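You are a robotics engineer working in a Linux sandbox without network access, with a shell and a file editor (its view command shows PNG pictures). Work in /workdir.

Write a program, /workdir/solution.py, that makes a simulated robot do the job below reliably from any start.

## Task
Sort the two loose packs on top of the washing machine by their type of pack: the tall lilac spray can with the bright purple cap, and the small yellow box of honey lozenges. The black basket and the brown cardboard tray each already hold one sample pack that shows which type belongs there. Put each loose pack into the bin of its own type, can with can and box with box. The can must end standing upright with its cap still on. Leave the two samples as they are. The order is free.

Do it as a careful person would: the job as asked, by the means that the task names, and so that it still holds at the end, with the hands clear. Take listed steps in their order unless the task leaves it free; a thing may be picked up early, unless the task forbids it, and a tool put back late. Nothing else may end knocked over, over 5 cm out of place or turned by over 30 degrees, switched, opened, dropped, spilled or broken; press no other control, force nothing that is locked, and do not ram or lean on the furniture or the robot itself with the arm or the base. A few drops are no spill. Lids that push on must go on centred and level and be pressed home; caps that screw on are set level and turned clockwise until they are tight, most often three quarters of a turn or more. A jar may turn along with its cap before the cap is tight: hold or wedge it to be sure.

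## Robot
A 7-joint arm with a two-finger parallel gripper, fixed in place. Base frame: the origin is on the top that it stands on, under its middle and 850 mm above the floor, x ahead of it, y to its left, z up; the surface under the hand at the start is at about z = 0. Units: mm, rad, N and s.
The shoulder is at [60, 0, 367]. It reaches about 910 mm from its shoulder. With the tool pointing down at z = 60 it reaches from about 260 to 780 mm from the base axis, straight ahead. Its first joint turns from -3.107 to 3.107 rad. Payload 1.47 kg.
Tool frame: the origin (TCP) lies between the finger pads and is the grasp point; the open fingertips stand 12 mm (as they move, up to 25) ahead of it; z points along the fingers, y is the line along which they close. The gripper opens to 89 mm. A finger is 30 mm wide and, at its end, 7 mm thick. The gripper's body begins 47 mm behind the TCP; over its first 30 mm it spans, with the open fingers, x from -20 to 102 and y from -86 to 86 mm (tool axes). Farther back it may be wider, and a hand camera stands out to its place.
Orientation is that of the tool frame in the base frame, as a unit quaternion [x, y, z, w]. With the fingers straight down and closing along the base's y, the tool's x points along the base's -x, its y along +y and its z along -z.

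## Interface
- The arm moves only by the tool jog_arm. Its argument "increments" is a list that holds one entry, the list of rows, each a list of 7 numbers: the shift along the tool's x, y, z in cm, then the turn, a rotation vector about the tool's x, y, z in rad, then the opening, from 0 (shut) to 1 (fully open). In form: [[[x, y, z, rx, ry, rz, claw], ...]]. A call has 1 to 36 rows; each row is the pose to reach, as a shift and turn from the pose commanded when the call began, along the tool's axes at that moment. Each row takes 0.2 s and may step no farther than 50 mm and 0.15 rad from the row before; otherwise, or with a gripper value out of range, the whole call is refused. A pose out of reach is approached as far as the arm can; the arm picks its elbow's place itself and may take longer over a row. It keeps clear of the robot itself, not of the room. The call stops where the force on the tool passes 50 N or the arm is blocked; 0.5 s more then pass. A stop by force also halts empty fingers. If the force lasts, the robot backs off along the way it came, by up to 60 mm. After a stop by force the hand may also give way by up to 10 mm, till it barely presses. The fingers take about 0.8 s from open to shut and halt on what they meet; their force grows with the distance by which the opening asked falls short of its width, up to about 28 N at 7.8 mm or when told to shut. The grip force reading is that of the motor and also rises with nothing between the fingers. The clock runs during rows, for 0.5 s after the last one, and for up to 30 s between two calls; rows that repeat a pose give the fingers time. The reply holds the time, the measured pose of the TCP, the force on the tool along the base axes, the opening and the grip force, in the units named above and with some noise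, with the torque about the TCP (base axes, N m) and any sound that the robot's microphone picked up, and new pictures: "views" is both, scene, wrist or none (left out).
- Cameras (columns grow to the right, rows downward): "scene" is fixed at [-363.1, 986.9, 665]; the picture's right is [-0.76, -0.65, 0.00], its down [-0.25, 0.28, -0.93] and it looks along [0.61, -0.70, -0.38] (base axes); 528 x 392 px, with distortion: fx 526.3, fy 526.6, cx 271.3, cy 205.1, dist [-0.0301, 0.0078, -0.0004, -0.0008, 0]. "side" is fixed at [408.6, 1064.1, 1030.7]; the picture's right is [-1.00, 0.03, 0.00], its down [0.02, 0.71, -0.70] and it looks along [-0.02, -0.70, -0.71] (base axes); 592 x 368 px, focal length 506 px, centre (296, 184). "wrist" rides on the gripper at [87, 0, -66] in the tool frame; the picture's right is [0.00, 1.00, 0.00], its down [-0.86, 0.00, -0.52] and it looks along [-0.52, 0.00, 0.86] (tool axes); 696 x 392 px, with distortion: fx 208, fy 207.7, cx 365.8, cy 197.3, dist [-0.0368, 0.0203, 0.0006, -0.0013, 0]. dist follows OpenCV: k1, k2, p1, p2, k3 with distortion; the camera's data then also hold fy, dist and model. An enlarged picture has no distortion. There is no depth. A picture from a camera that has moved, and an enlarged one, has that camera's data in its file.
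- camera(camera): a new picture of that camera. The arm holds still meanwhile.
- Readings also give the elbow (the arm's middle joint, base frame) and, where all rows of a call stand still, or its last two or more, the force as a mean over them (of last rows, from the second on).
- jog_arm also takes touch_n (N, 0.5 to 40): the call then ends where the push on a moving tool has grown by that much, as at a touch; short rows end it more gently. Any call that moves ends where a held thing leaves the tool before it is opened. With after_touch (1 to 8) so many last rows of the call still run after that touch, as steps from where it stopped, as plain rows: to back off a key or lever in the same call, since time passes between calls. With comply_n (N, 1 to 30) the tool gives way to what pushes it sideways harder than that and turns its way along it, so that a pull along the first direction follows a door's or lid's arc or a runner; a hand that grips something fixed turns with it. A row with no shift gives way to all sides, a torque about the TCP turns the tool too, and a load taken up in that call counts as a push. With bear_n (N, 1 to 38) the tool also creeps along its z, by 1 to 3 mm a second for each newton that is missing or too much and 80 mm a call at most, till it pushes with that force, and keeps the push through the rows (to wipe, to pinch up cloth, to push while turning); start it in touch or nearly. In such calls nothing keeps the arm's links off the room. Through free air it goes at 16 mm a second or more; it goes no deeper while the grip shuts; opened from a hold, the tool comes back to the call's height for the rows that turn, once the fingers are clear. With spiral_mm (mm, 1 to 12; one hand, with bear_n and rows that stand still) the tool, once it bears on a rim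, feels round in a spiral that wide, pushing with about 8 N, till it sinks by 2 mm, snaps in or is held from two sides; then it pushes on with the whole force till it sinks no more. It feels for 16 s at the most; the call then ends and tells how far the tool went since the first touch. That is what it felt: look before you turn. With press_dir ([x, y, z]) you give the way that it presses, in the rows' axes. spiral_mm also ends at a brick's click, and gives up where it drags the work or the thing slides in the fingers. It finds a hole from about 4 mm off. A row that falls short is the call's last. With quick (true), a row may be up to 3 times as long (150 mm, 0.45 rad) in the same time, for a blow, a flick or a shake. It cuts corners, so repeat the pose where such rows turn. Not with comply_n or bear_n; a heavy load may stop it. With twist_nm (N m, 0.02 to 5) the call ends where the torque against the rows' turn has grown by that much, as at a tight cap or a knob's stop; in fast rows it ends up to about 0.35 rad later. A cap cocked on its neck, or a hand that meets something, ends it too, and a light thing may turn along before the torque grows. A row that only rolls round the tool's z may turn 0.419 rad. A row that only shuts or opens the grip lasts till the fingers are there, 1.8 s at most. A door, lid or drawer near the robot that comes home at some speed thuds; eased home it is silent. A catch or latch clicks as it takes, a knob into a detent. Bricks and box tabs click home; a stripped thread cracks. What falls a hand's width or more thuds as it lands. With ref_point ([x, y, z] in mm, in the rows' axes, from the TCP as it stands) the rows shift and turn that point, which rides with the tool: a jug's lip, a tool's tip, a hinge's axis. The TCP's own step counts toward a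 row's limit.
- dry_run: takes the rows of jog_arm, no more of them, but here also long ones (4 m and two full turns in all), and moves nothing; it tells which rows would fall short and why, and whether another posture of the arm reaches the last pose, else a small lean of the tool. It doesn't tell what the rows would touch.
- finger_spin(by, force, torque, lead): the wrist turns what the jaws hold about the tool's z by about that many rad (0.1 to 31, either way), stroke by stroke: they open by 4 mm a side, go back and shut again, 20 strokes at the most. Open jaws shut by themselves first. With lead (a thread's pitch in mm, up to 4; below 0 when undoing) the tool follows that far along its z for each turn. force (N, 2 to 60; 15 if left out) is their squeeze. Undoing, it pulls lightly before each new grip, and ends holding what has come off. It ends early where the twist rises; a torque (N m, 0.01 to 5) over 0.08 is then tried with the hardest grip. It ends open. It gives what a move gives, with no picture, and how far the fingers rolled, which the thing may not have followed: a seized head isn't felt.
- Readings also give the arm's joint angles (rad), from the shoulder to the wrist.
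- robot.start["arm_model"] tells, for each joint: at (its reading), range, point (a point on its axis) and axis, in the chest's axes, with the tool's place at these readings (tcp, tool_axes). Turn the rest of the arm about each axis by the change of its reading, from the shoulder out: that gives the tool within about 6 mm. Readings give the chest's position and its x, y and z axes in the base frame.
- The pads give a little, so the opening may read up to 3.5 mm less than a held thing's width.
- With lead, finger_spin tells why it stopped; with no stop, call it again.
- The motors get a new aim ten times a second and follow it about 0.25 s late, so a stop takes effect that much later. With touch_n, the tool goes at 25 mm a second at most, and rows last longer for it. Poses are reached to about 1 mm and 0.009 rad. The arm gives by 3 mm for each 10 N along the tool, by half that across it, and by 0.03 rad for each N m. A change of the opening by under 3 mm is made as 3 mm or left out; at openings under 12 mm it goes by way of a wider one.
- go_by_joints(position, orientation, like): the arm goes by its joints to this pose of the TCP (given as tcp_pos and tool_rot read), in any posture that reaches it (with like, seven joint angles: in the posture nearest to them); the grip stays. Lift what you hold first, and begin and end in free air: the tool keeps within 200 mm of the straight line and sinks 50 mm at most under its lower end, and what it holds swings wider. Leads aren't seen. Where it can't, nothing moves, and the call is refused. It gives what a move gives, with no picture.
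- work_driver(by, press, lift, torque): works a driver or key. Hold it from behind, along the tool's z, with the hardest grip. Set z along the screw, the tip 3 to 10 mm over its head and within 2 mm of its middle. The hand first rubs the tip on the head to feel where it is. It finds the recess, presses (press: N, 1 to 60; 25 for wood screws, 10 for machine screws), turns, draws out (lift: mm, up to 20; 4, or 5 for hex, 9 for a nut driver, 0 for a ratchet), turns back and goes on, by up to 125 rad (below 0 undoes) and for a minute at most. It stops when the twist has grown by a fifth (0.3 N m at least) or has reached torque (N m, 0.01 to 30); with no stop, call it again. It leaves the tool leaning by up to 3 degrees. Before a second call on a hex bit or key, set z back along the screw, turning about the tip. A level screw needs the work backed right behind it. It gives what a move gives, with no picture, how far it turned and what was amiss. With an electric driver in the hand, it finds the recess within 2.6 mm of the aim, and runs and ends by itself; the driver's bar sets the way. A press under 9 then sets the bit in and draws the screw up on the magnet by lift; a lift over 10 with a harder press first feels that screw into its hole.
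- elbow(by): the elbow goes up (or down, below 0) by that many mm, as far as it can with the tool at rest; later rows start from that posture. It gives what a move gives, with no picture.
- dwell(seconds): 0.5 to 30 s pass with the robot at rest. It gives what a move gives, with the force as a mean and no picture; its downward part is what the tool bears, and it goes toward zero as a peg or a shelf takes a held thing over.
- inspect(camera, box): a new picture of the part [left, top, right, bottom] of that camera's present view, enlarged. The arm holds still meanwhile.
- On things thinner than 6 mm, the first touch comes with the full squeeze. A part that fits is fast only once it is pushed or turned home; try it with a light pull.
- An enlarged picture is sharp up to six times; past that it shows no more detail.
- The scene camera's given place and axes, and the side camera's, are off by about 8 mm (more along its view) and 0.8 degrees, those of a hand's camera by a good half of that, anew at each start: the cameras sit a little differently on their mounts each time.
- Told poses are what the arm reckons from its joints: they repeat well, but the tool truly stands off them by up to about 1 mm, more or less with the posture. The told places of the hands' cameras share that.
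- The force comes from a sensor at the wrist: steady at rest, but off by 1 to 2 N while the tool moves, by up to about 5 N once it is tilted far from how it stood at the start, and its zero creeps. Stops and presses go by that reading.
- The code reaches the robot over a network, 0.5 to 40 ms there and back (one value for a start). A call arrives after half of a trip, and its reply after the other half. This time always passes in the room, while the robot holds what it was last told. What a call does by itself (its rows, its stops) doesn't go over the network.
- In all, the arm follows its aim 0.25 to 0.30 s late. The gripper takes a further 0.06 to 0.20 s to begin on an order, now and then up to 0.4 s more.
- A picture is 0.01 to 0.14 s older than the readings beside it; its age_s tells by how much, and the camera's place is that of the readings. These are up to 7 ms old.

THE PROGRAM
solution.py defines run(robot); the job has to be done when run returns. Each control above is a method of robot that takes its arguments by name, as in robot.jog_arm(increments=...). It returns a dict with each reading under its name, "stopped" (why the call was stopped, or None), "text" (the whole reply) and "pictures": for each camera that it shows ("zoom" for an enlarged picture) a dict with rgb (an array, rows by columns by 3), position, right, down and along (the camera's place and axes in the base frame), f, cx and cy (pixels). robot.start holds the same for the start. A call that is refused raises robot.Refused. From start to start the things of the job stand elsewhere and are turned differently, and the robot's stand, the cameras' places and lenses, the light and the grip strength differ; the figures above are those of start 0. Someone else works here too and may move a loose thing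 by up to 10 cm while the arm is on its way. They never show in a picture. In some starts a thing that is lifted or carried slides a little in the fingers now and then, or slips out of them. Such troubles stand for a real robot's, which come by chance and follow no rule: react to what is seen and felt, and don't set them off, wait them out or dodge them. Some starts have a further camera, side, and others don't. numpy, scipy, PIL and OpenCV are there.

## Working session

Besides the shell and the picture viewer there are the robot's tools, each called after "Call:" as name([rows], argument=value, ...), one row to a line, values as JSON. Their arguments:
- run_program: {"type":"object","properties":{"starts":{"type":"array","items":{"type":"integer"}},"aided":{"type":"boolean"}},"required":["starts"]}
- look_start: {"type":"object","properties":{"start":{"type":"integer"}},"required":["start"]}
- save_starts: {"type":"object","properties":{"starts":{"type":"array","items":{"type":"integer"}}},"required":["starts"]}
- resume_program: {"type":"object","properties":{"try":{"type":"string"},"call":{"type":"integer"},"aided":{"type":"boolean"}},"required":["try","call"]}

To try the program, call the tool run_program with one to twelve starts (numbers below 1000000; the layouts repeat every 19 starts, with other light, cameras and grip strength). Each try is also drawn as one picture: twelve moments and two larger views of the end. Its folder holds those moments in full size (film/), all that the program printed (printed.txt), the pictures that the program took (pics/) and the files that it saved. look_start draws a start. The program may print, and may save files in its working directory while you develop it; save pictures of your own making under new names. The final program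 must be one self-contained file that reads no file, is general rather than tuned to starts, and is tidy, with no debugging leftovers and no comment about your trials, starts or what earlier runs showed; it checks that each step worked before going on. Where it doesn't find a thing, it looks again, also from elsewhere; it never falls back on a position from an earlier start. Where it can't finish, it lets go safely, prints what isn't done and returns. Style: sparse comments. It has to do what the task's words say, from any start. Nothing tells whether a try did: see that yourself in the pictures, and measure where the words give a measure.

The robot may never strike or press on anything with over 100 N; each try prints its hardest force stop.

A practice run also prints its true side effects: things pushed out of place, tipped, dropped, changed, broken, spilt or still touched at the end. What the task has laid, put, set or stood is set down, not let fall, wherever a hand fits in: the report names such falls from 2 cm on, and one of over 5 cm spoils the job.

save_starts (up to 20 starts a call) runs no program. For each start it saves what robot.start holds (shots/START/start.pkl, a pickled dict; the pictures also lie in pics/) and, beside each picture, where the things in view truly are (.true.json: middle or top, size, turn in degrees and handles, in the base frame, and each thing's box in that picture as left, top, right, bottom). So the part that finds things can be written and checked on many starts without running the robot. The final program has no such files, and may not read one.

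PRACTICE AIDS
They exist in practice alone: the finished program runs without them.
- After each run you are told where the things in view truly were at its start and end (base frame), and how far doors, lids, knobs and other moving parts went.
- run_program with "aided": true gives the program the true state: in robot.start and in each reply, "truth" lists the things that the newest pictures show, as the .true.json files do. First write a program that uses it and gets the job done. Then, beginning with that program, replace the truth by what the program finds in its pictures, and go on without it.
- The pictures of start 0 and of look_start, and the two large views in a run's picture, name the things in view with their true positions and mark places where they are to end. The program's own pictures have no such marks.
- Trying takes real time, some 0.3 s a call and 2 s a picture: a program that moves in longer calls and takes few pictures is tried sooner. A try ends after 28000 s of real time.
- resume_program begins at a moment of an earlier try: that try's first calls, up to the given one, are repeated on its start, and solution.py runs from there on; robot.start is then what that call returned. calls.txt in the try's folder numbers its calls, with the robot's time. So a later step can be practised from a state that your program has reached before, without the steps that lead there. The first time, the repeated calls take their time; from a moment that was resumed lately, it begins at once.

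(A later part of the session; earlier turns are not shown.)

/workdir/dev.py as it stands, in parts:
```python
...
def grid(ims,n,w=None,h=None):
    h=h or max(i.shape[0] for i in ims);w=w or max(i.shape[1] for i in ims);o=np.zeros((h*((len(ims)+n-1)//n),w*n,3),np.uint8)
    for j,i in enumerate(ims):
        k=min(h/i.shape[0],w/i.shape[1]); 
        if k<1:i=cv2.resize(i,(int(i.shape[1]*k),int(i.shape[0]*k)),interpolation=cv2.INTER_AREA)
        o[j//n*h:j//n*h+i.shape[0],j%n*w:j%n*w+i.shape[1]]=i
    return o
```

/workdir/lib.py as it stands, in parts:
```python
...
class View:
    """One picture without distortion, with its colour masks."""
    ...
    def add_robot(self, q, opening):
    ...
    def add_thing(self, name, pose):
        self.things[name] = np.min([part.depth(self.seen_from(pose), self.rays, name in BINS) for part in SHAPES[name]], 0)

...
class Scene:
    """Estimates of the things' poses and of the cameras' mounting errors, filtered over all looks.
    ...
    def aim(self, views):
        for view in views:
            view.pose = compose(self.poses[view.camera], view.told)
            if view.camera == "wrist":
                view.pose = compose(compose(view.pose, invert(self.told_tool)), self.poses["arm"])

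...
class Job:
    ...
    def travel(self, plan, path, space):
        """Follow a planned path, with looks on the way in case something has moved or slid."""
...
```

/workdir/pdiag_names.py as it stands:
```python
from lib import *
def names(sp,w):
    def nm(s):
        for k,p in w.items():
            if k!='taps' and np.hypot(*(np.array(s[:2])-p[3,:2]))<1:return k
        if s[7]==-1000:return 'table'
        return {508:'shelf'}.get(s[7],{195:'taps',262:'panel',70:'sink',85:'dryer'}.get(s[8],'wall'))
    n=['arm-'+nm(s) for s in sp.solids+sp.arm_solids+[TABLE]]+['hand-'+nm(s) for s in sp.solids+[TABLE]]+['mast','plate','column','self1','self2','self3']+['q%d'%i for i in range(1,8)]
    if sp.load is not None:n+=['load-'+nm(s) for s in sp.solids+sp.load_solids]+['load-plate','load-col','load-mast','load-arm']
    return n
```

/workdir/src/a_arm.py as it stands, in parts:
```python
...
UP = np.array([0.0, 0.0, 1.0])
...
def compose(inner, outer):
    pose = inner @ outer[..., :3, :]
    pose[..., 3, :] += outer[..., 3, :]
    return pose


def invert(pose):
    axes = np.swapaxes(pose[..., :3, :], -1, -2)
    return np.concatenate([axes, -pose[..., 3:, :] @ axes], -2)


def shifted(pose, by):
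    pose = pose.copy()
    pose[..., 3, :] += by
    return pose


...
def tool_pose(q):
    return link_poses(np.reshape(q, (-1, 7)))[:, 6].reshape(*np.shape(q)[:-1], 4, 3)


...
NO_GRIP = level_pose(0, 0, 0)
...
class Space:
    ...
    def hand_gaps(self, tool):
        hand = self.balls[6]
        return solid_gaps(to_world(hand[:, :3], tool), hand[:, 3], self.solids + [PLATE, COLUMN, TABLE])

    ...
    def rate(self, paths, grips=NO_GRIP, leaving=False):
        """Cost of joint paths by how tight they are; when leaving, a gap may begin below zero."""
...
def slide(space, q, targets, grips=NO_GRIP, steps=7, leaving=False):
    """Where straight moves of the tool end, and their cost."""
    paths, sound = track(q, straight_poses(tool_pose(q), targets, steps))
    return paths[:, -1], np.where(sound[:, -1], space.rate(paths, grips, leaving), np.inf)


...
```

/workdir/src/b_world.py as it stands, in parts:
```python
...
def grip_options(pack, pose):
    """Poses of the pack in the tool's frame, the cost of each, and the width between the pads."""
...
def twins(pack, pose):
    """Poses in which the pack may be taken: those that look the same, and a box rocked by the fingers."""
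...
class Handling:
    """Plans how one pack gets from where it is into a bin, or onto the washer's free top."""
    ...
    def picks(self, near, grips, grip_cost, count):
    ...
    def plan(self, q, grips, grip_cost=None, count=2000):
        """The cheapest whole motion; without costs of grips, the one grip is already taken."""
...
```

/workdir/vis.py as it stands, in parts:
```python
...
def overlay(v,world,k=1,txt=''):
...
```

View /workdir/runs/011_start0/film.png

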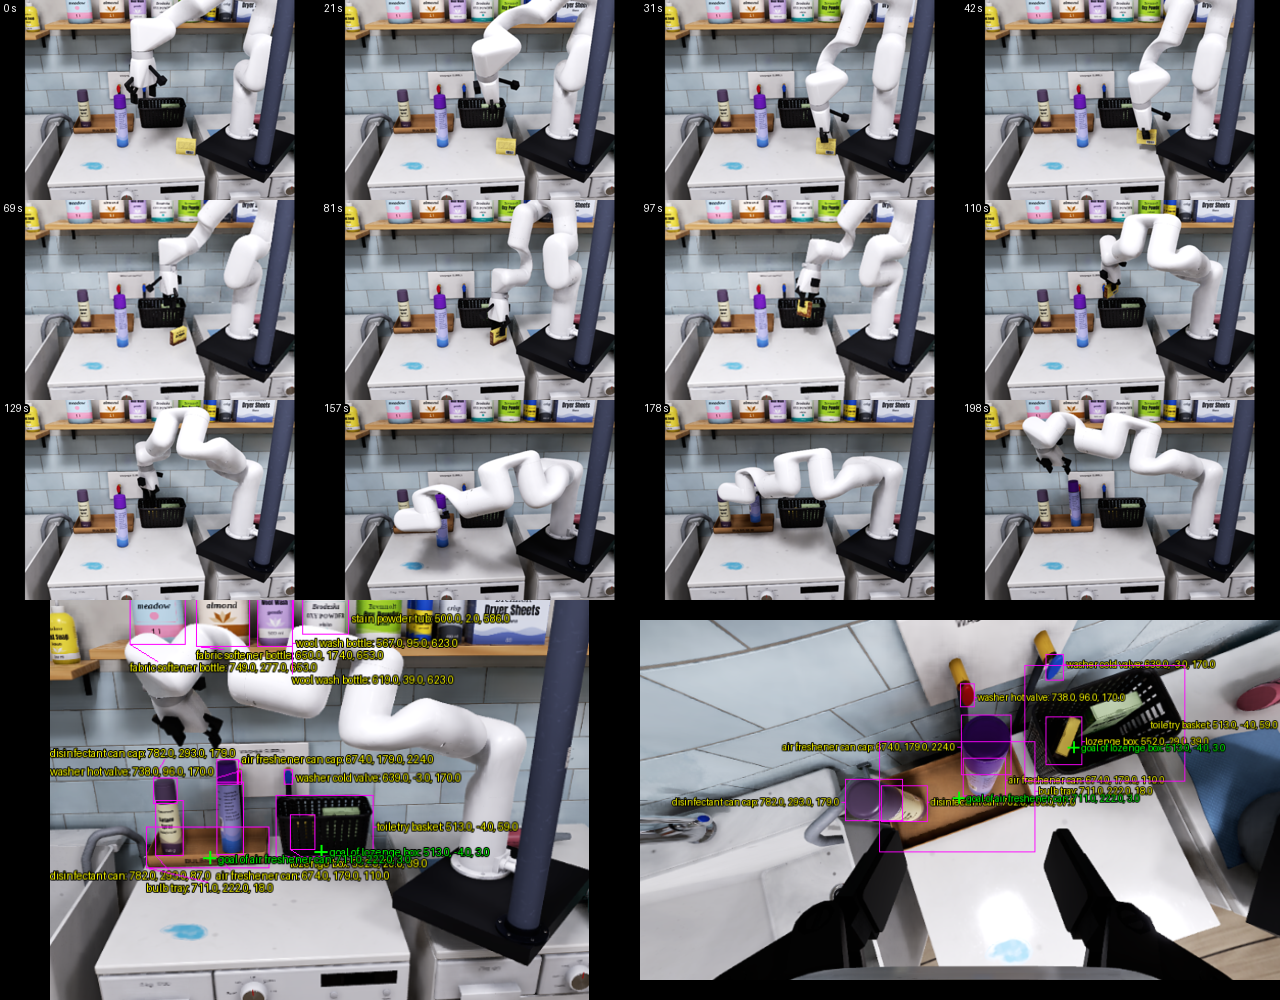

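Call:
run_program(starts=[41,42,43,44,45,46,47,48])

```text
start 41: the program ran to its end; ended at 191 s after 130 calls; force stops 0; side effects: none; picture: runs/012_start41/film.png
truly, at the start (base frame, mm): lozenge box middle [424.0, 158.0, 35.0], turned -107.0 degrees; air freshener can middle [431.0, 347.0, 106.0], turned 88.0 degrees; bulb tray top [699.0, 234.0, 3.0], turned -135.0 degrees; air freshener can cap middle [431.0, 347.0, 220.0], turned 88.0 degrees; toiletry basket middle [501.0, 8.0, 59.0], turned -135.0 degrees; washer cold valve middle [639.0, -3.0, 170.0], turned to 90.0 degrees (shut 0.0, open 90.0); face mask box middle [484.0, -45.0, 49.0], turned -135.0 degrees; washer hot valve middle [738.0, 96.0, 170.0], turned to 90.0 degrees (shut 0.0, open 90.0)
truly, at the end (base frame, mm): lozenge box middle [538.0, 41.0, 39.0], turned -88.0 degrees; black basket top [501.0, 8.0, 3.0], turned -135.0 degrees; air freshener can middle [673.0, 208.0, 110.0], turned 81.0 degrees; bulb tray top [699.0, 234.0, 3.0], turned -135.0 degrees; air freshener can cap middle [673.0, 208.0, 224.0], turned 81.0 degrees; disinfectant can cap middle [770.0, 305.0, 179.0], turned -135.0 degrees; washer hot valve middle [738.0, 96.0, 170.0], turned to 90.0 degrees (shut 0.0, open 90.0); washer cold valve middle [639.0, -3.0, 170.0], turned to 90.0 degrees (shut 0.0, open 90.0); disinfectant can middle [770.0, 305.0, 87.0], turned -135.0 degrees; bulb tray middle [699.0, 234.0, 18.0], turned -135.0 degrees; toiletry basket middle [501.0, 8.0, 59.0], turned -135.0 degrees
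truly, parts that move: washer cold valve turns from 0 (shut) to 90 (open) degrees: 90 at the start, 90 to 90 on the way, 90 at the end; washer hot valve turns from 0 (shut) to 90 (open) degrees: 90 at the start, 90 to 90 on the way, 90 at the end; washing machine program dial turns from 0 (shut) to 315 (open) degrees: 0 at the start, 0 to 0 on the way, 0 at the end; tumble dryer water tank slides from 0 (shut) to 200 (open) mm: 0 at the start, 0 to 0 on the way, 0 at the end; washing machine soap drawer slides from 0 (shut) to 200 (open) mm: 0 at the start, 0 to 0 on the way, 0 at the end
The box is in its bin.
The can is in its bin.

start 42: the program ran to its end; ended at 169 s after 109 calls; force stops 0; side effects: none; picture: runs/012_start42/film.png
truly, at the start (base frame, mm): lozenge box middle [155.0, -319.0, 35.0], turned 96.0 degrees; black basket top [350.0, -340.0, 3.0], turned -90.0 degrees; air freshener can middle [46.0, -215.0, 106.0], turned -65.0 degrees; bulb tray top [330.0, -40.0, 3.0], turned -90.0 degrees; washer hot valve middle [454.0, -110.0, 170.0], turned to 90.0 degrees (shut 0.0, open 90.0); washer cold valve middle [454.0, -250.0, 170.0], turned to 90.0 degrees (shut 0.0, open 90.0); disinfectant can cap middle [330.0, 60.0, 179.0], turned -90.0 degrees; air freshener can cap middle [46.0, -215.0, 220.0], turned -65.0 degrees; bulb tray middle [330.0, -40.0, 18.0], turned -90.0 degrees; disinfectant can middle [330.0, 60.0, 87.0], turned -90.0 degrees; toiletry basket middle [350.0, -340.0, 59.0], turned -90.0 degrees; face mask box middle [375.0, -390.0, 49.0], turned -90.0 degrees
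truly, at the end (base frame, mm): lozenge box middle [349.0, -284.0, 39.0], turned 140.0 degrees; black basket top [350.0, -340.0, 3.0], turned -90.0 degrees; air freshener can middle [321.0, -77.0, 110.0], turned -121.0 degrees; air freshener can cap middle [321.0, -77.0, 224.0], turned -121.0 degrees; toiletry basket middle [350.0, -340.0, 59.0], turned -90.0 degrees; face mask box middle [375.0, -390.0, 49.0], turned -90.0 degrees; washer cold valve middle [454.0, -250.0, 170.0], turned to 90.0 degrees (shut 0.0, open 90.0); handkerchief middle [122.0, -671.0, 1.0], its own corners [[-13.0, -547.0, 1.0], [-29.0, -768.0, 1.0], [250.0, -789.0, 1.0], [266.0, -569.0, 1.0]], 100% lying open
truly, parts that move: washer hot valve turns from 0 (shut) to 90 (open) degrees: 90 at the start, 90 to 90 on the way, 90 at the end; washer cold valve turns from 0 (shut) to 90 (open) degrees: 90 at the start, 90 to 90 on the way, 90 at the end; washing machine program dial turns from 0 (shut) to 315 (open) degrees: 0 at the start, 0 to 0 on the way, 0 at the end; tumble dryer water tank slides from 0 (shut) to 200 (open) mm: 0 at the start, 0 to 0 on the way, 0 at the end; washing machine soap drawer slides from 0 (shut) to 200 (open) mm: 0 at the start, 0 to 0 on the way, 0 at the end
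The box is in its bin.
The can is in its bin.

start 43: the program ran to its end; ended at 185 s after 116 calls; force stops 0; side effects: none; picture: runs/012_start43/film.png
truly, at the start (base frame, mm): lozenge box middle [254.0, 366.0, 35.0], turned -159.0 degrees; air freshener can middle [370.0, 407.0, 106.0], turned -40.0 degrees; bulb tray top [551.0, 383.0, 3.0], turned -135.0 degrees; face mask box middle [335.0, 103.0, 49.0], turned -135.0 degrees; toiletry basket middle [353.0, 156.0, 59.0], turned -135.0 degrees; washer cold valve middle [639.0, -3.0, 170.0], turned to 90.0 degrees (shut 0.0, open 90.0); handkerchief middle [107.0, -66.0, 1.0], its own corners [[99.0, 117.0, 1.0], [-68.0, -28.0, 1.0], [114.0, -240.0, 1.0], [281.0, -95.0, 1.0]], 100% lying open; air freshener can cap middle [370.0, 407.0, 220.0], turned -40.0 degrees
truly, at the end (base frame, mm): lozenge box middle [387.0, 189.0, 39.0], turned -169.0 degrees; black basket top [353.0, 156.0, 3.0], turned -135.0 degrees; air freshener can middle [511.0, 343.0, 110.0], turned -52.0 degrees; bulb tray top [551.0, 383.0, 3.0], turned -135.0 degrees; air freshener can cap middle [511.0, 343.0, 224.0], turned -52.0 degrees; toiletry basket middle [353.0, 156.0, 59.0], turned -135.0 degrees; face mask box middle [335.0, 103.0, 49.0], turned -135.0 degrees; disinfectant can cap middle [621.0, 453.0, 179.0], turned -135.0 degrees
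truly, parts that move: washer cold valve turns from 0 (shut) to 90 (open) degrees: 90 at the start, 90 to 90 on the way, 90 at the end; washer hot valve turns from 0 (shut) to 90 (open) degrees: 90 at the start, 90 to 90 on the way, 90 at the end; tumble dryer water tank slides from 0 (shut) to 200 (open) mm: 0 at the start, 0 to 0 on the way, 0 at the end; washing machine program dial turns from 0 (shut) to 315 (open) degrees: 0 at the start, 0 to 0 on the way, 0 at the end; washing machine soap drawer slides from 0 (shut) to 200 (open) mm: 0 at the start, 0 to 0 on the way, 0 at the end; washing machine power button slides from 0 (shut) to 2 (open) mm: -0 at the start, -0 to -0 on the way, -0 at the end; washing machine start button slides from 0 (shut) to 2 (open) mm: -0 at the start, -0 to -0 on the way, -0 at the end
The box is in its bin.
The can is in its bin.

start 44: the program ran to its end; ended at 169 s after 116 calls; force stops 0; side effects: none; picture: runs/012_start44/film.png
truly, at the start (base frame, mm): lozenge box middle [221.0, 233.0, 35.0], turned 0.0 degrees; black basket top [397.0, 113.0, 3.0], turned -135.0 degrees; air freshener can middle [364.0, 335.0, 106.0], turned 95.0 degrees; bulb tray top [595.0, 339.0, 3.0], turned -135.0 degrees; stain stick middle [285.0, -97.0, 580.0], turned -143.0 degrees; stain powder tub middle [464.0, 37.0, 586.0], turned -136.0 degrees; stain stick middle [319.0, -129.0, 580.0], turned -140.0 degrees; face mask box middle [379.0, 59.0, 49.0], turned -135.0 degrees; air freshener can cap middle [364.0, 335.0, 220.0], turned 95.0 degrees; toiletry basket middle [397.0, 113.0, 59.0], turned -135.0 degrees; washer cold valve middle [604.0, 33.0, 170.0], turned to 90.0 degrees (shut 0.0, open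 90.0); spray starch can middle [245.0, -150.0, 624.0], turned -137.0 degrees; wool wash bottle middle [531.0, 130.0, 623.0], turned -134.0 degrees; spray starch can middle [298.0, -200.0, 624.0], turned -128.0 degrees; wool wash bottle middle [584.0, 74.0, 623.0], turned -134.0 degrees; dryer sheet box middle [157.0, -253.0, 588.0], turned -137.0 degrees
truly, at the end (base frame, mm): lozenge box middle [435.0, 152.0, 39.0], turned -84.0 degrees; air freshener can middle [577.0, 323.0, 110.0], turned 63.0 degrees; bulb tray top [595.0, 339.0, 3.0], turned -135.0 degrees; air freshener can cap middle [577.0, 323.0, 224.0], turned 63.0 degrees; disinfectant can cap middle [665.0, 410.0, 179.0], turned -135.0 degrees; disinfectant can middle [665.0, 410.0, 87.0], turned -135.0 degrees; bulb tray middle [595.0, 339.0, 18.0], turned -135.0 degrees; washer hot valve middle [703.0, 132.0, 170.0], turned to 90.0 degrees (shut 0.0, open 90.0); fabric softener bottle middle [714.0, 312.0, 653.0], turned -137.0 degrees; fabric softener bottle middle [614.0, 209.0, 653.0], turned -133.0 degrees; washing machine soap drawer middle [440.0, 558.0, -80.0], slid to 0.0 (shut 0.0, open 200.0); toiletry basket middle [397.0, 113.0, 59.0], turned -135.0 degrees; washer cold valve middle [604.0, 33.0, 170.0], turned to 90.0 degrees (shut 0.0, open 90.0); wool wash bottle middle [531.0, 130.0, 623.0], turned -134.0 degrees
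truly, parts that move: washer cold valve turns from 0 (shut) to 90 (open) degrees: 90 at the start, 90 to 90 on the way, 90 at the end; washing machine power button slides from 0 (shut) to 2 (open) mm: -0 at the start, -0 to -0 on the way, -0 at the end; washing machine program dial turns from 0 (shut) to 315 (open) degrees: 0 at the start, 0 to 0 on the way, 0 at the end; washing machine start button slides from 0 (shut) to 2 (open) mm: -0 at the start, -0 to -0 on the way, -0 at the end; tumble dryer water tank slides from 0 (shut) to 200 (open) mm: 0 at the start, 0 to 0 on the way, 0 at the end; washing machine soap drawer slides from 0 (shut) to 200 (open) mm: 0 at the start, 0 to 0 on the way, 0 at the end; washer hot valve turns from 0 (shut) to 90 (open) degrees: 90 at the start, 90 to 90 on the way, 90 at the end
The box is in its bin.
The can is in its bin.

start 45: the program ran to its end; ended at 520 s after 177 calls; force stops 0; side effects: freshener lavender tipped; picture: runs/012_start45/film.png
truly, at the start (base frame, mm): lozenge box middle [301.0, 93.0, 35.0], turned -169.0 degrees; black basket top [515.0, -6.0, 3.0], turned -135.0 degrees; air freshener can middle [413.0, 324.0, 106.0], turned 61.0 degrees; bulb tray top [713.0, 220.0, 3.0], turned -135.0 degrees; air freshener can cap middle [413.0, 324.0, 220.0], turned 61.0 degrees; washer cold valve middle [639.0, -3.0, 170.0], turned to 90.0 degrees (shut 0.0, open 90.0); toiletry basket middle [515.0, -6.0, 59.0], turned -135.0 degrees; stain powder tub middle [500.0, 2.0, 586.0], turned -136.0 degrees; face mask box middle [498.0, -59.0, 49.0], turned -135.0 degrees; stain powder tub middle [413.0, -87.0, 586.0], turned -133.0 degrees; stain stick middle [320.0, -132.0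, 580.0], turned -143.0 degrees; wool wash bottle middle [567.0, 95.0, 623.0], turned -134.0 degrees; stain powder tub cap middle [500.0, 2.0, 637.0], turned -136.0 degrees; stain powder tub cap middle [413.0, -87.0, 637.0], turned -133.0 degrees; washer hot valve middle [738.0, 96.0, 170.0], turned to 90.0 degrees (shut 0.0, open 90.0); stain stick cap middle [320.0, -132.0, 620.0], turned -143.0 degrees
truly, at the end (base frame, mm): lozenge box middle [551.0, 26.0, 39.0], turned -89.0 degrees; black basket top [516.0, -9.0, 3.0], turned -136.0 degrees; air freshener can middle [476.0, 244.0, 27.0], turned 25.0 degrees; bulb tray top [716.0, 218.0, 3.0], turned -134.0 degrees; disinfectant can cap middle [785.0, 290.0, 179.0], turned -134.0 degrees; air freshener can cap middle [523.0, 140.0, 27.0], turned 25.0 degrees; wool wash bottle middle [567.0, 95.0, 623.0], turned -134.0 degrees; fabric softener bottle middle [650.0, 174.0, 653.0], turned -133.0 degrees; washer hot valve middle [738.0, 96.0, 170.0], turned to 90.0 degrees (shut 0.0, open 90.0); stain powder tub middle [500.0, 2.0, 586.0], turned -136.0 degrees; fabric softener bottle middle [749.0, 277.0, 653.0], turned -137.0 degrees; washer cold valve middle [639.0, -3.0, 170.0], turned to 90.0 degrees (shut 0.0, open 90.0); disinfectant can middle [785.0, 290.0, 87.0], turned -134.0 degrees; bulb tray middle [716.0, 218.0, 18.0], turned -134.0 degrees
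truly, parts that move: washer cold valve turns from 0 (shut) to 90 (open) degrees: 90 at the start, 90 to 90 on the way, 90 at the end; washer hot valve turns from 0 (shut) to 90 (open) degrees: 90 at the start, 90 to 90 on the way, 90 at the end; tumble dryer water tank slides from 0 (shut) to 200 (open) mm: 0 at the start, 0 to 0 on the way, 0 at the end; washing machine program dial turns from 0 (shut) to 315 (open) degrees: 0 at the start, 0 to 0 on the way, 0 at the end; washing machine soap drawer slides from 0 (shut) to 200 (open) mm: 0 at the start, 0 to 0 on the way, 0 at the end
Looking again: stopped in row 5: the held thing left the tool; the commanded pose is now the measured one
Looking again: no clear motion was found
Looking again: no clear motion was found
Looking again: no clear motion was found
Looking again: no clear motion was found
Looking again: no clear motion was found
Looking again: no clear motion was found
Looking again: no clear motion was found
Looking again: no clear motion was found
Looking again: no clear motion was found
Looking again: no clear motion was found
Looking again: no clear motion was found
Looking again: no clear motion was found
Looking again: no clear motion was found
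Looking again: no clear motion was found
Looking again: no clear motion was found
Looking again: no clear motion was found
Looking again: no clear motion was found
Looking again: no clear motion was found
Looking again: no clear motion was found
Looking again: no clear motion was found
Looking again: no clear motion was found
Looking again: no clear motion was found
The box is in its bin.
Not done: the can is not seen in its bin.

start 46: the program ran to its end; ended at 91 s after 74 calls; force stops 0; side effects: none; picture: runs/012_start46/film.png
truly, at the start (base frame, mm): lozenge box middle [159.0, -256.0, 35.0], turned 101.0 degrees; black basket top [347.0, -340.0, 3.0], turned -90.0 degrees; air freshener can middle [69.0, -201.0, 106.0], turned 127.0 degrees; bulb tray top [327.0, -40.0, 3.0], turned -90.0 degrees; disinfectant can cap middle [327.0, 60.0, 179.0], turned -90.0 degrees; washer hot valve middle [454.0, -110.0, 170.0], turned to 90.0 degrees (shut 0.0, open 90.0); disinfectant can middle [327.0, 60.0, 87.0], turned -90.0 degrees; bulb tray middle [327.0, -40.0, 18.0], turned -90.0 degrees; washer cold valve middle [454.0, -250.0, 170.0], turned to 90.0 degrees (shut 0.0, open 90.0); air freshener can cap middle [69.0, -201.0, 220.0], turned 127.0 degrees; toiletry basket middle [347.0, -340.0, 59.0], turned -90.0 degrees; face mask box middle [372.0, -390.0, 49.0], turned -90.0 degrees
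truly, at the end (base frame, mm): lozenge box middle [159.0, -256.0, 35.0], turned 101.0 degrees; air freshener can middle [69.0, -201.0, 106.0], turned 127.0 degrees; bulb tray top [327.0, -40.0, 3.0], turned -90.0 degrees; disinfectant can cap middle [327.0, 60.0, 179.0], turned -90.0 degrees; washer hot valve middle [454.0, -110.0, 170.0], turned to 90.0 degrees (shut 0.0, open 90.0); disinfectant can middle [327.0, 60.0, 87.0], turned -90.0 degrees; bulb tray middle [327.0, -40.0, 18.0], turned -90.0 degrees; washer cold valve middle [454.0, -250.0, 170.0], turned to 90.0 degrees (shut 0.0, open 90.0); air freshener can cap middle [69.0, -201.0, 220.0], turned 127.0 degrees; toiletry basket middle [347.0, -340.0, 59.0], turned -90.0 degrees; face mask box middle [372.0, -390.0, 49.0], turned -90.0 degrees
truly, parts that move: washer hot valve turns from 0 (shut) to 90 (open) degrees: 90 at the start, 90 to 90 on the way, 90 at the end; washer cold valve turns from 0 (shut) to 90 (open) degrees: 90 at the start, 90 to 90 on the way, 90 at the end
Looking again: no clear motion was found
Looking again: no clear motion was found
Looking again: no clear motion was found
Looking again: no clear motion was found
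Looking again: no clear motion was found
Looking again: no clear motion was found
Looking again: no clear motion was found
Looking again: no clear motion was found
Looking again: no clear motion was found
Looking again: no clear motion was found
Looking again: no clear motion was found
Looking again: no clear motion was found
Looking again: no clear motion was found
Looking again: no clear motion was found
Looking again: no clear motion was found
Looking again: no clear motion was found
Looking again: no clear motion was found
Looking again: no clear motion was found
Looking again: no clear motion was found
Looking again: no clear motion was found
Looking again: no clear motion was found
Looking again: no clear motion was found
Looking again: no clear motion was found
Looking again: no clear motion was found
Not done: the box is not seen in its bin.
Not done: the can is not seen in its bin.

start 47: the program ran to its end; ended at 165 s after 113 calls; force stops 0; side effects: none; picture: runs/012_start47/film.png
truly, at the start (base frame, mm): lozenge box middle [121.0, -421.0, 35.0], turned -87.0 degrees; air freshener can middle [203.0, -154.0, 106.0], turned 91.0 degrees; bulb tray top [344.0, -40.0, 3.0], turned -90.0 degrees; air freshener can cap middle [203.0, -154.0, 220.0], turned 91.0 degrees; stain powder tub middle [352.0, -346.0, 586.0], turned -91.0 degrees; stain powder tub middle [353.0, -470.0, 586.0], turned -88.0 degrees; washer cold valve middle [454.0, -250.0, 170.0], turned to 90.0 degrees (shut 0.0, open 90.0); toiletry basket middle [364.0, -340.0, 59.0], turned -90.0 degrees; face mask box middle [389.0, -390.0, 49.0], turned -90.0 degrees; stain stick middle [320.0, -567.0, 580.0], turned -98.0 degrees; stain stick middle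 [366.0, -566.0, 580.0], turned -95.0 degrees; wool wash bottle middle [334.0, -233.0, 623.0], turned -89.0 degrees; stain powder tub cap middle [352.0, -346.0, 637.0], turned -91.0 degrees; stain powder tub cap middle [353.0, -470.0, 637.0], turned -88.0 degrees; stain stick middle [414.0, -568.0, 580.0], turned -98.0 degrees; stain stick cap middle [320.0, -567.0, 620.0], turned -98.0 degrees
truly, at the end (base frame, mm): lozenge box middle [366.0, -292.0, 39.0], turned -41.0 degrees; black basket top [364.0, -340.0, 3.0], turned -90.0 degrees; air freshener can middle [341.0, -71.0, 110.0], turned 80.0 degrees; bulb tray top [344.0, -40.0, 3.0], turned -90.0 degrees; toiletry basket middle [365.0, -340.0, 59.0], turned -90.0 degrees; face mask box middle [389.0, -390.0, 49.0], turned -90.0 degrees; washer cold valve middle [454.0, -250.0, 170.0], turned to 90.0 degrees (shut 0.0, open 90.0); air freshener can cap middle [341.0, -71.0, 224.0], turned 80.0 degrees; washer hot valve middle [454.0, -110.0, 170.0], turned to 90.0 degrees (shut 0.0, open 90.0); stain powder tub middle [352.0, -346.0, 586.0], turned -91.0 degrees; stain powder tub middle [353.0, -470.0, 586.0], turned -88.0 degrees; stain stick middle [320.0, -567.0, 580.0], turned -98.0 degrees; handkerchief middle [122.0, -671.0, 1.0], its own corners [[-13.0, -547.0, 1.0], [-29.0, -768.0, 1.0], [250.0, -789.0, 1.0], [266.0, -569.0, 1.0]], 100% lying open; stain stick middle [366.0, -566.0, 580.0], turned -95.0 degrees; wool wash bottle middle [334.0, -233.0, 623.0], turned -89.0 degrees; stain powder tub cap middle [352.0, -346.0, 637.0], turned -91.0 degrees
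truly, parts that move: washer cold valve turns from 0 (shut) to 90 (open) degrees: 90 at the start, 90 to 90 on the way, 90 at the end; washing machine program dial turns from 0 (shut) to 315 (open) degrees: 0 at the start, 0 to 0 on the way, 0 at the end; tumble dryer water tank slides from 0 (shut) to 200 (open) mm: 0 at the start, 0 to 0 on the way, 0 at the end; washer hot valve turns from 0 (shut) to 90 (open) degrees: 90 at the start, 90 to 90 on the way, 90 at the end; washing machine soap drawer slides from 0 (shut) to 200 (open) mm: 0 at the start, 0 to 0 on the way, 0 at the end
The box is in its bin.
The can is in its bin.

start 48: the program ran to its end; ended at 113 s after 95 calls; force stops 0; side effects: none; picture: runs/012_start48/film.png
truly, at the start (base frame, mm): lozenge box middle [322.0, -257.0, 35.0], turned -177.0 degrees; black basket top [419.0, -61.0, 3.0], turned -45.0 degrees; air freshener can middle [81.0, -198.0, 106.0], turned -36.0 degrees; bulb tray top [186.0, 155.0, 3.0], turned -47.0 degrees; toiletry basket middle [419.0, -61.0, 59.0], turned -45.0 degrees; face mask box middle [472.0, -79.0, 49.0], turned -45.0 degrees; washer cold valve middle [498.0, 145.0, 170.0], turned to 90.0 degrees (shut 0.0, open 90.0); washer hot valve middle [399.0, 244.0, 170.0], turned to 90.0 degrees (shut 0.0, open 90.0); air freshener can cap middle [81.0, -198.0, 220.0], turned -36.0 degrees; bulb tray middle [186.0, 155.0, 18.0], turned -47.0 degrees; disinfectant can cap middle [128.0, 263.0, 179.0], turned -32.0 degrees; disinfectant can middle [128.0, 263.0, 87.0], turned -32.0 degrees
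truly, at the end (base frame, mm): lozenge box middle [322.0, -257.0, 35.0], turned -177.0 degrees; black basket top [419.0, -61.0, 3.0], turned -45.0 degrees; air freshener can middle [81.0, -198.0, 106.0], turned -36.0 degrees; bulb tray top [186.0, 155.0, 3.0], turned -47.0 degrees; toiletry basket middle [419.0, -61.0, 59.0], turned -45.0 degrees; face mask box middle [472.0, -79.0, 49.0], turned -45.0 degrees; washer cold valve middle [498.0, 145.0, 170.0], turned to 90.0 degrees (shut 0.0, open 90.0); washer hot valve middle [399.0, 244.0, 170.0], turned to 90.0 degrees (shut 0.0, open 90.0); air freshener can cap middle [81.0, -198.0, 220.0], turned -36.0 degrees; bulb tray middle [186.0, 155.0, 18.0], turned -47.0 degrees; disinfectant can cap middle [128.0, 263.0, 179.0], turned -32.0 degrees; disinfectant can middle [128.0, 263.0, 87.0], turned -32.0 degrees
truly, parts that move: washer cold valve turns from 0 (shut) to 90 (open) degrees: 90 at the start, 90 to 90 on the way, 90 at the end; washer hot valve turns from 0 (shut) to 90 (open) degrees: 90 at the start, 90 to 90 on the way, 90 at the end
Looking again: stopped in row 6: the arm was blocked (hand on something outside); the commanded pose is now the measured one
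Looking again: stopped in row 4: the arm was blocked; the commanded pose is now the measured one
Looking again: no clear motion was found
Looking again: no clear motion was found
Looking again: no clear motion was found
Looking again: no clear motion was found
Looking again: no clear motion was found
Looking again: no clear motion was found
Looking again: no clear motion was found
Looking again: no clear motion was found
Looking again: no clear motion was found
Looking again: no clear motion was found
Looking again: no clear motion was found
Looking again: no clear motion was found
Looking again: no clear motion was found
Looking again: no clear motion was found
Looking again: no clear motion was found
Looking again: no clear motion was found
Looking again: no clear motion was found
Looking again: no clear motion was found
Looking again: no clear motion was found
Looking again: no clear motion was found
Looking again: no clear motion was found
Looking again: no clear motion was found
Not done: the box is not seen in its bin.
Not done: the can is not seen in its bin.
```

```bash
cd /workdir; for s in 46 48; do head -9 runs/012_start$s/trace.txt | cut -c1-200; done; grep -n -m1 -B3 -A8 '!!' runs/012_start45/trace.txt | cut -c1-200; cat > ul.py <<'E'
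from vis import *
import pickle,glob,sys
def load(run):
    L=pickle.load(open(glob.glob(f'runs/{run}')[0]+'/ulog.pkl','rb'))
    for e in L:
        for p in e['pictures'].values():p['rgb']=cv2.imdecode(p['rgb'],1)
    return L
def view(e,cam):
    v=View(cam,e['pictures'][cam]);sc=Scene(e['pictures']['scene'],None);sc.poses=e['poses'];sc.told_tool=tool_pose(e['q']);sc.aim([v]);v.add_robot(e['q'],e['width'])
    for n,p in e['world'].items():v.add_thing(n,p)
    return v
if __name__=='__main__':
    ims=[]
    for a in sys.argv[1:]:
        run,i,cams=a.split(':');e=load(run)[int(i)]
        ims+=[overlay(view(e,c),e['world'],1,f"{run[-3:]} {i} {e['tag']}") for k,c in(('c','scene'),('s','side'),('w','wrist')) if k in cams and c in e['pictures']]
    cv2.imwrite('m1.png',dev.grid(ims,3,500,330) if len(ims)>4 else dev.grid(ims,2,600,360))
E
python ul.py 012_start46:0:cw 012_start48:0:cw 012_start48:1:c 012_start45:-1:c
```

```text
look 0 run tcp [308. -87. 220.] w 88.8 missed unsighted taps can 
!! no clear motion was found ['survey', 'way_to_view', 'shortlist']
look 1 recover tcp [308. -87. 220.] w 88.8 missed unsighted taps can 
!! no clear motion was found ['survey', 'way_to_view', 'shortlist']
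look 2 recover tcp [308. -87. 220.] w 88.8 tray19 missed unsighted taps can 
!! no clear motion was found ['survey', 'way_to_view', 'shortlist']
look 3 recover tcp [308. -87. 220.] w 88.8 missed unsighted taps can 
!! no clear motion was found ['survey', 'way_to_view', 'shortlist']
look 4 recover tcp [319. -63. 211.] w 88.8 missed unsighted taps can 
look 0 run tcp [371. -53. 277.] w 88.7 missed unsighted taps can sample can 
  jog t 5.0 [377.2 -28.5 254.4] aim [379.8  -1.2 234.9] w 88.7 0.0 f [-0.1, 0.2, -0.1] stopped in row 6: the arm was blocked (hand on something out
!! stopped in row 6: the arm was blocked (hand on something outside); the commanded pose is now the measured one ['survey', 'get_clear', 'go']
look 1 recover tcp [377. -28. 254.] w 88.7 missed unsighted taps can sample can 
  jog t 9.7 [373.2 -21.9 236.6] aim [368.2 -15.2 217.1] w 88.7 0.1 f [0.0, 0.4, 0.2] stopped in row 4: the arm was blocked; the commanded pose is
!! stopped in row 4: the arm was blocked; the commanded pose is now the measured one ['survey', 'get_clear', 'go']
look 2 recover tcp [373. -22. 237.] w 88.7 missed unsighted taps can sample can 
!! no clear motion was found ['survey', 'way_to_view', 'shortlist']
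look 3 recover tcp [383.  20. 220.] w 88.7 sample can6 missed unsighted taps can sample can 
24-  jog t 164.7 [409.8 327.9 169.5] aim [409.9 328.1 169.3] w 53.6 27.8 f [-0.3, -0.1, 0.4] 
25-look 16 pick tcp [411. 328. 214.] w 53.6 missed unsighted grip [-38.6   0.5  23.5] [ 0.89 -0.01 -0.45]
26-  jog t 169.9 [466.3 297.3 224.4] aim [563.  240.3 247.8] w 44.8 0.1 f [-0.7, 0.2, -0.1] stopped in row 5: the held thing left the tool; the commande
27:!! stopped in row 5: the held thing left the tool; the commanded pose is now the measured one ['place', 'travel', 'follow']
28-look 17 recover tcp [467. 297. 224.] w 44.8 +can missed unsighted 
29-plan can tray 9s None
30-plan can washer 10s None
31-!! no clear motion was found ['choose']
32-look 18 recover tcp [467. 297. 224.] w 44.8 missed unsighted 
33-plan can tray 8s None
34-plan can washer 7s None
35-!! no clear motion was found ['choose']
```

View /workdir/m1.png

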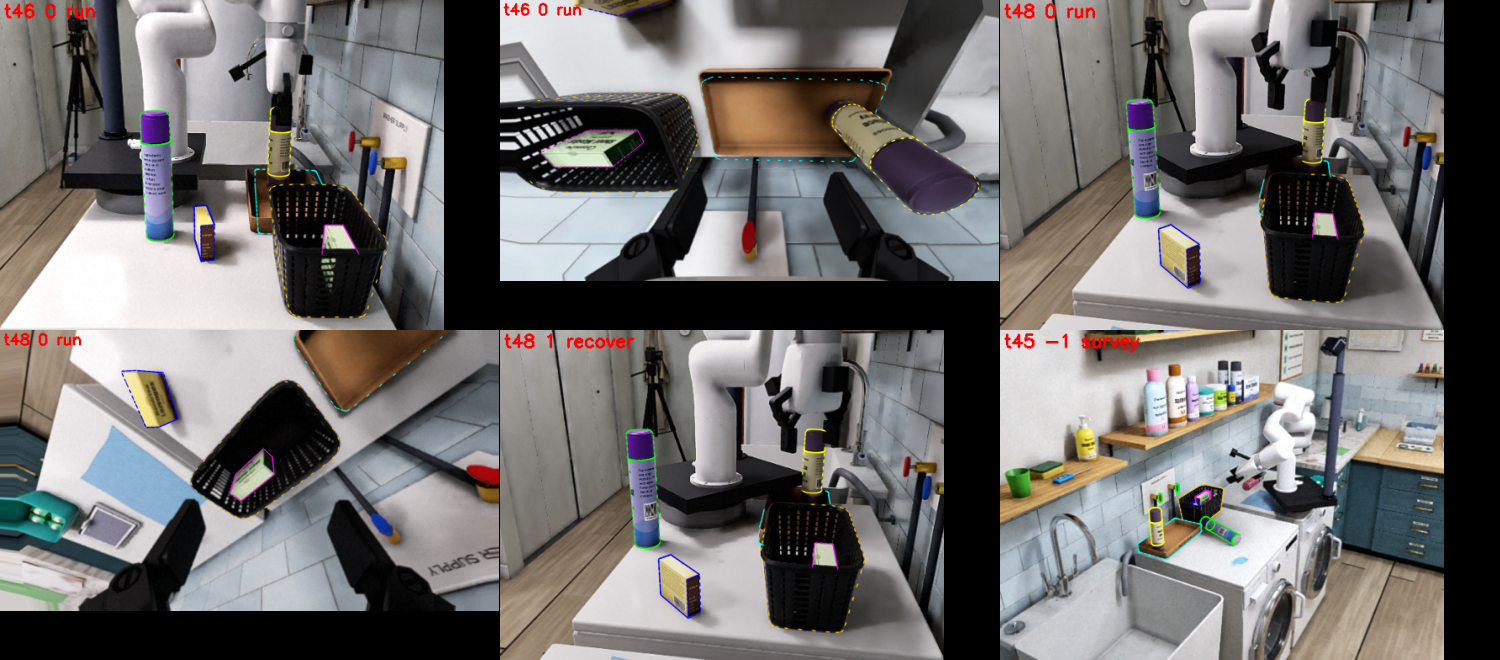

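```bash
cd /workdir && export OMP_NUM_THREADS=1 OPENBLAS_NUM_THREADS=1 && cat > d1.py <<'E'
from ul import *
import traceback
e=load('012_start45')[18];w=e['world'];q=e['q'];rng=np.random.default_rng(0)
print(w['can'].round(2),compose(w['can'],invert(w['taps']))[2:].round(2),compose(w['tray'],invert(w['taps']))[3],compose(w['basket'],invert(w['taps']))[3])
G,c,wd=grip_options('can',w['can']);H=Handling(w,'can','tray',wd,rng)
P=twins('can',w['can']);grip,twin=np.indices((len(G),len(P))).reshape(2,-1);tools=compose(invert(G[grip]),P[twin])
from pdiag_names import names
for g in range(len(G)):
    T=tools[grip==g];T=T[np.argsort(T[:,2,2])[:1]];gp=H.approach.hand_gaps(T)[0];print(g,T[0,3].round(),gp.argmin(),gp.min().round(),end=' | ')
try:
    p=H.picks(q,G,c,2000);print('\npicks',len(p.cost),np.isfinite(p.cost).sum(),np.sort(p.cost)[:3])
    H.plan(q,G,c)
except NoWay:print([f.name+str(f.lineno) for f in traceback.extract_tb(sys.exc_info()[2])])
tools=tool_pose(p.at)
for nm,sp,tg,gr,lv in(('in',H.approach,shifted(tools,-95*tools[:,2]),NO_GRIP,0),('out',H.hold,shifted(tools,60*UP),G[p.grip],1)):
    print(nm,np.isfinite(slide(sp,p.at,tg,gr,leaving=lv)[1]).sum())
print(np.isfinite(H.travel.rate(p.before[:,None])).sum(),np.isfinite(H.carry.rate(p.after[:,None],G[p.grip])).sum())
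E
python d1.py
```

```text
[[  0.    -0.    -1.  ]
 [  0.91   0.41   0.  ]
 [  0.41  -0.91   0.  ]
 [483.34 227.37  25.81]] [[   0.34    0.94    0.  ]
 [  19.22 -274.29   25.25]] [-141.602 -104.261    0.33 ] [160.761 -84.089  -0.97 ]
0 [494. 204.  31.] 0 -17.0 | 1 [494. 204.  31.] 14 17.0 | 2 [500. 191.  31.] 0 -21.0 | 3 [500. 191.  31.] 0 11.0 | 4 [498. 195.  31.] 0 -18.0 | 5 [498. 195.  31.] 0 2.0 | 6 [501. 188.  31.] 0 -13.0 | 7 [501. 188.  31.] 0 -17.0 | 8 [503. 185.  30.] 2 -13.0 | 9 [503. 185.  30.] 0 -28.0 | 
picks 1322 0 [inf inf inf]
['<module>12', 'plan656', 'shortlist374']
in 1187
out 0
1188 267
```

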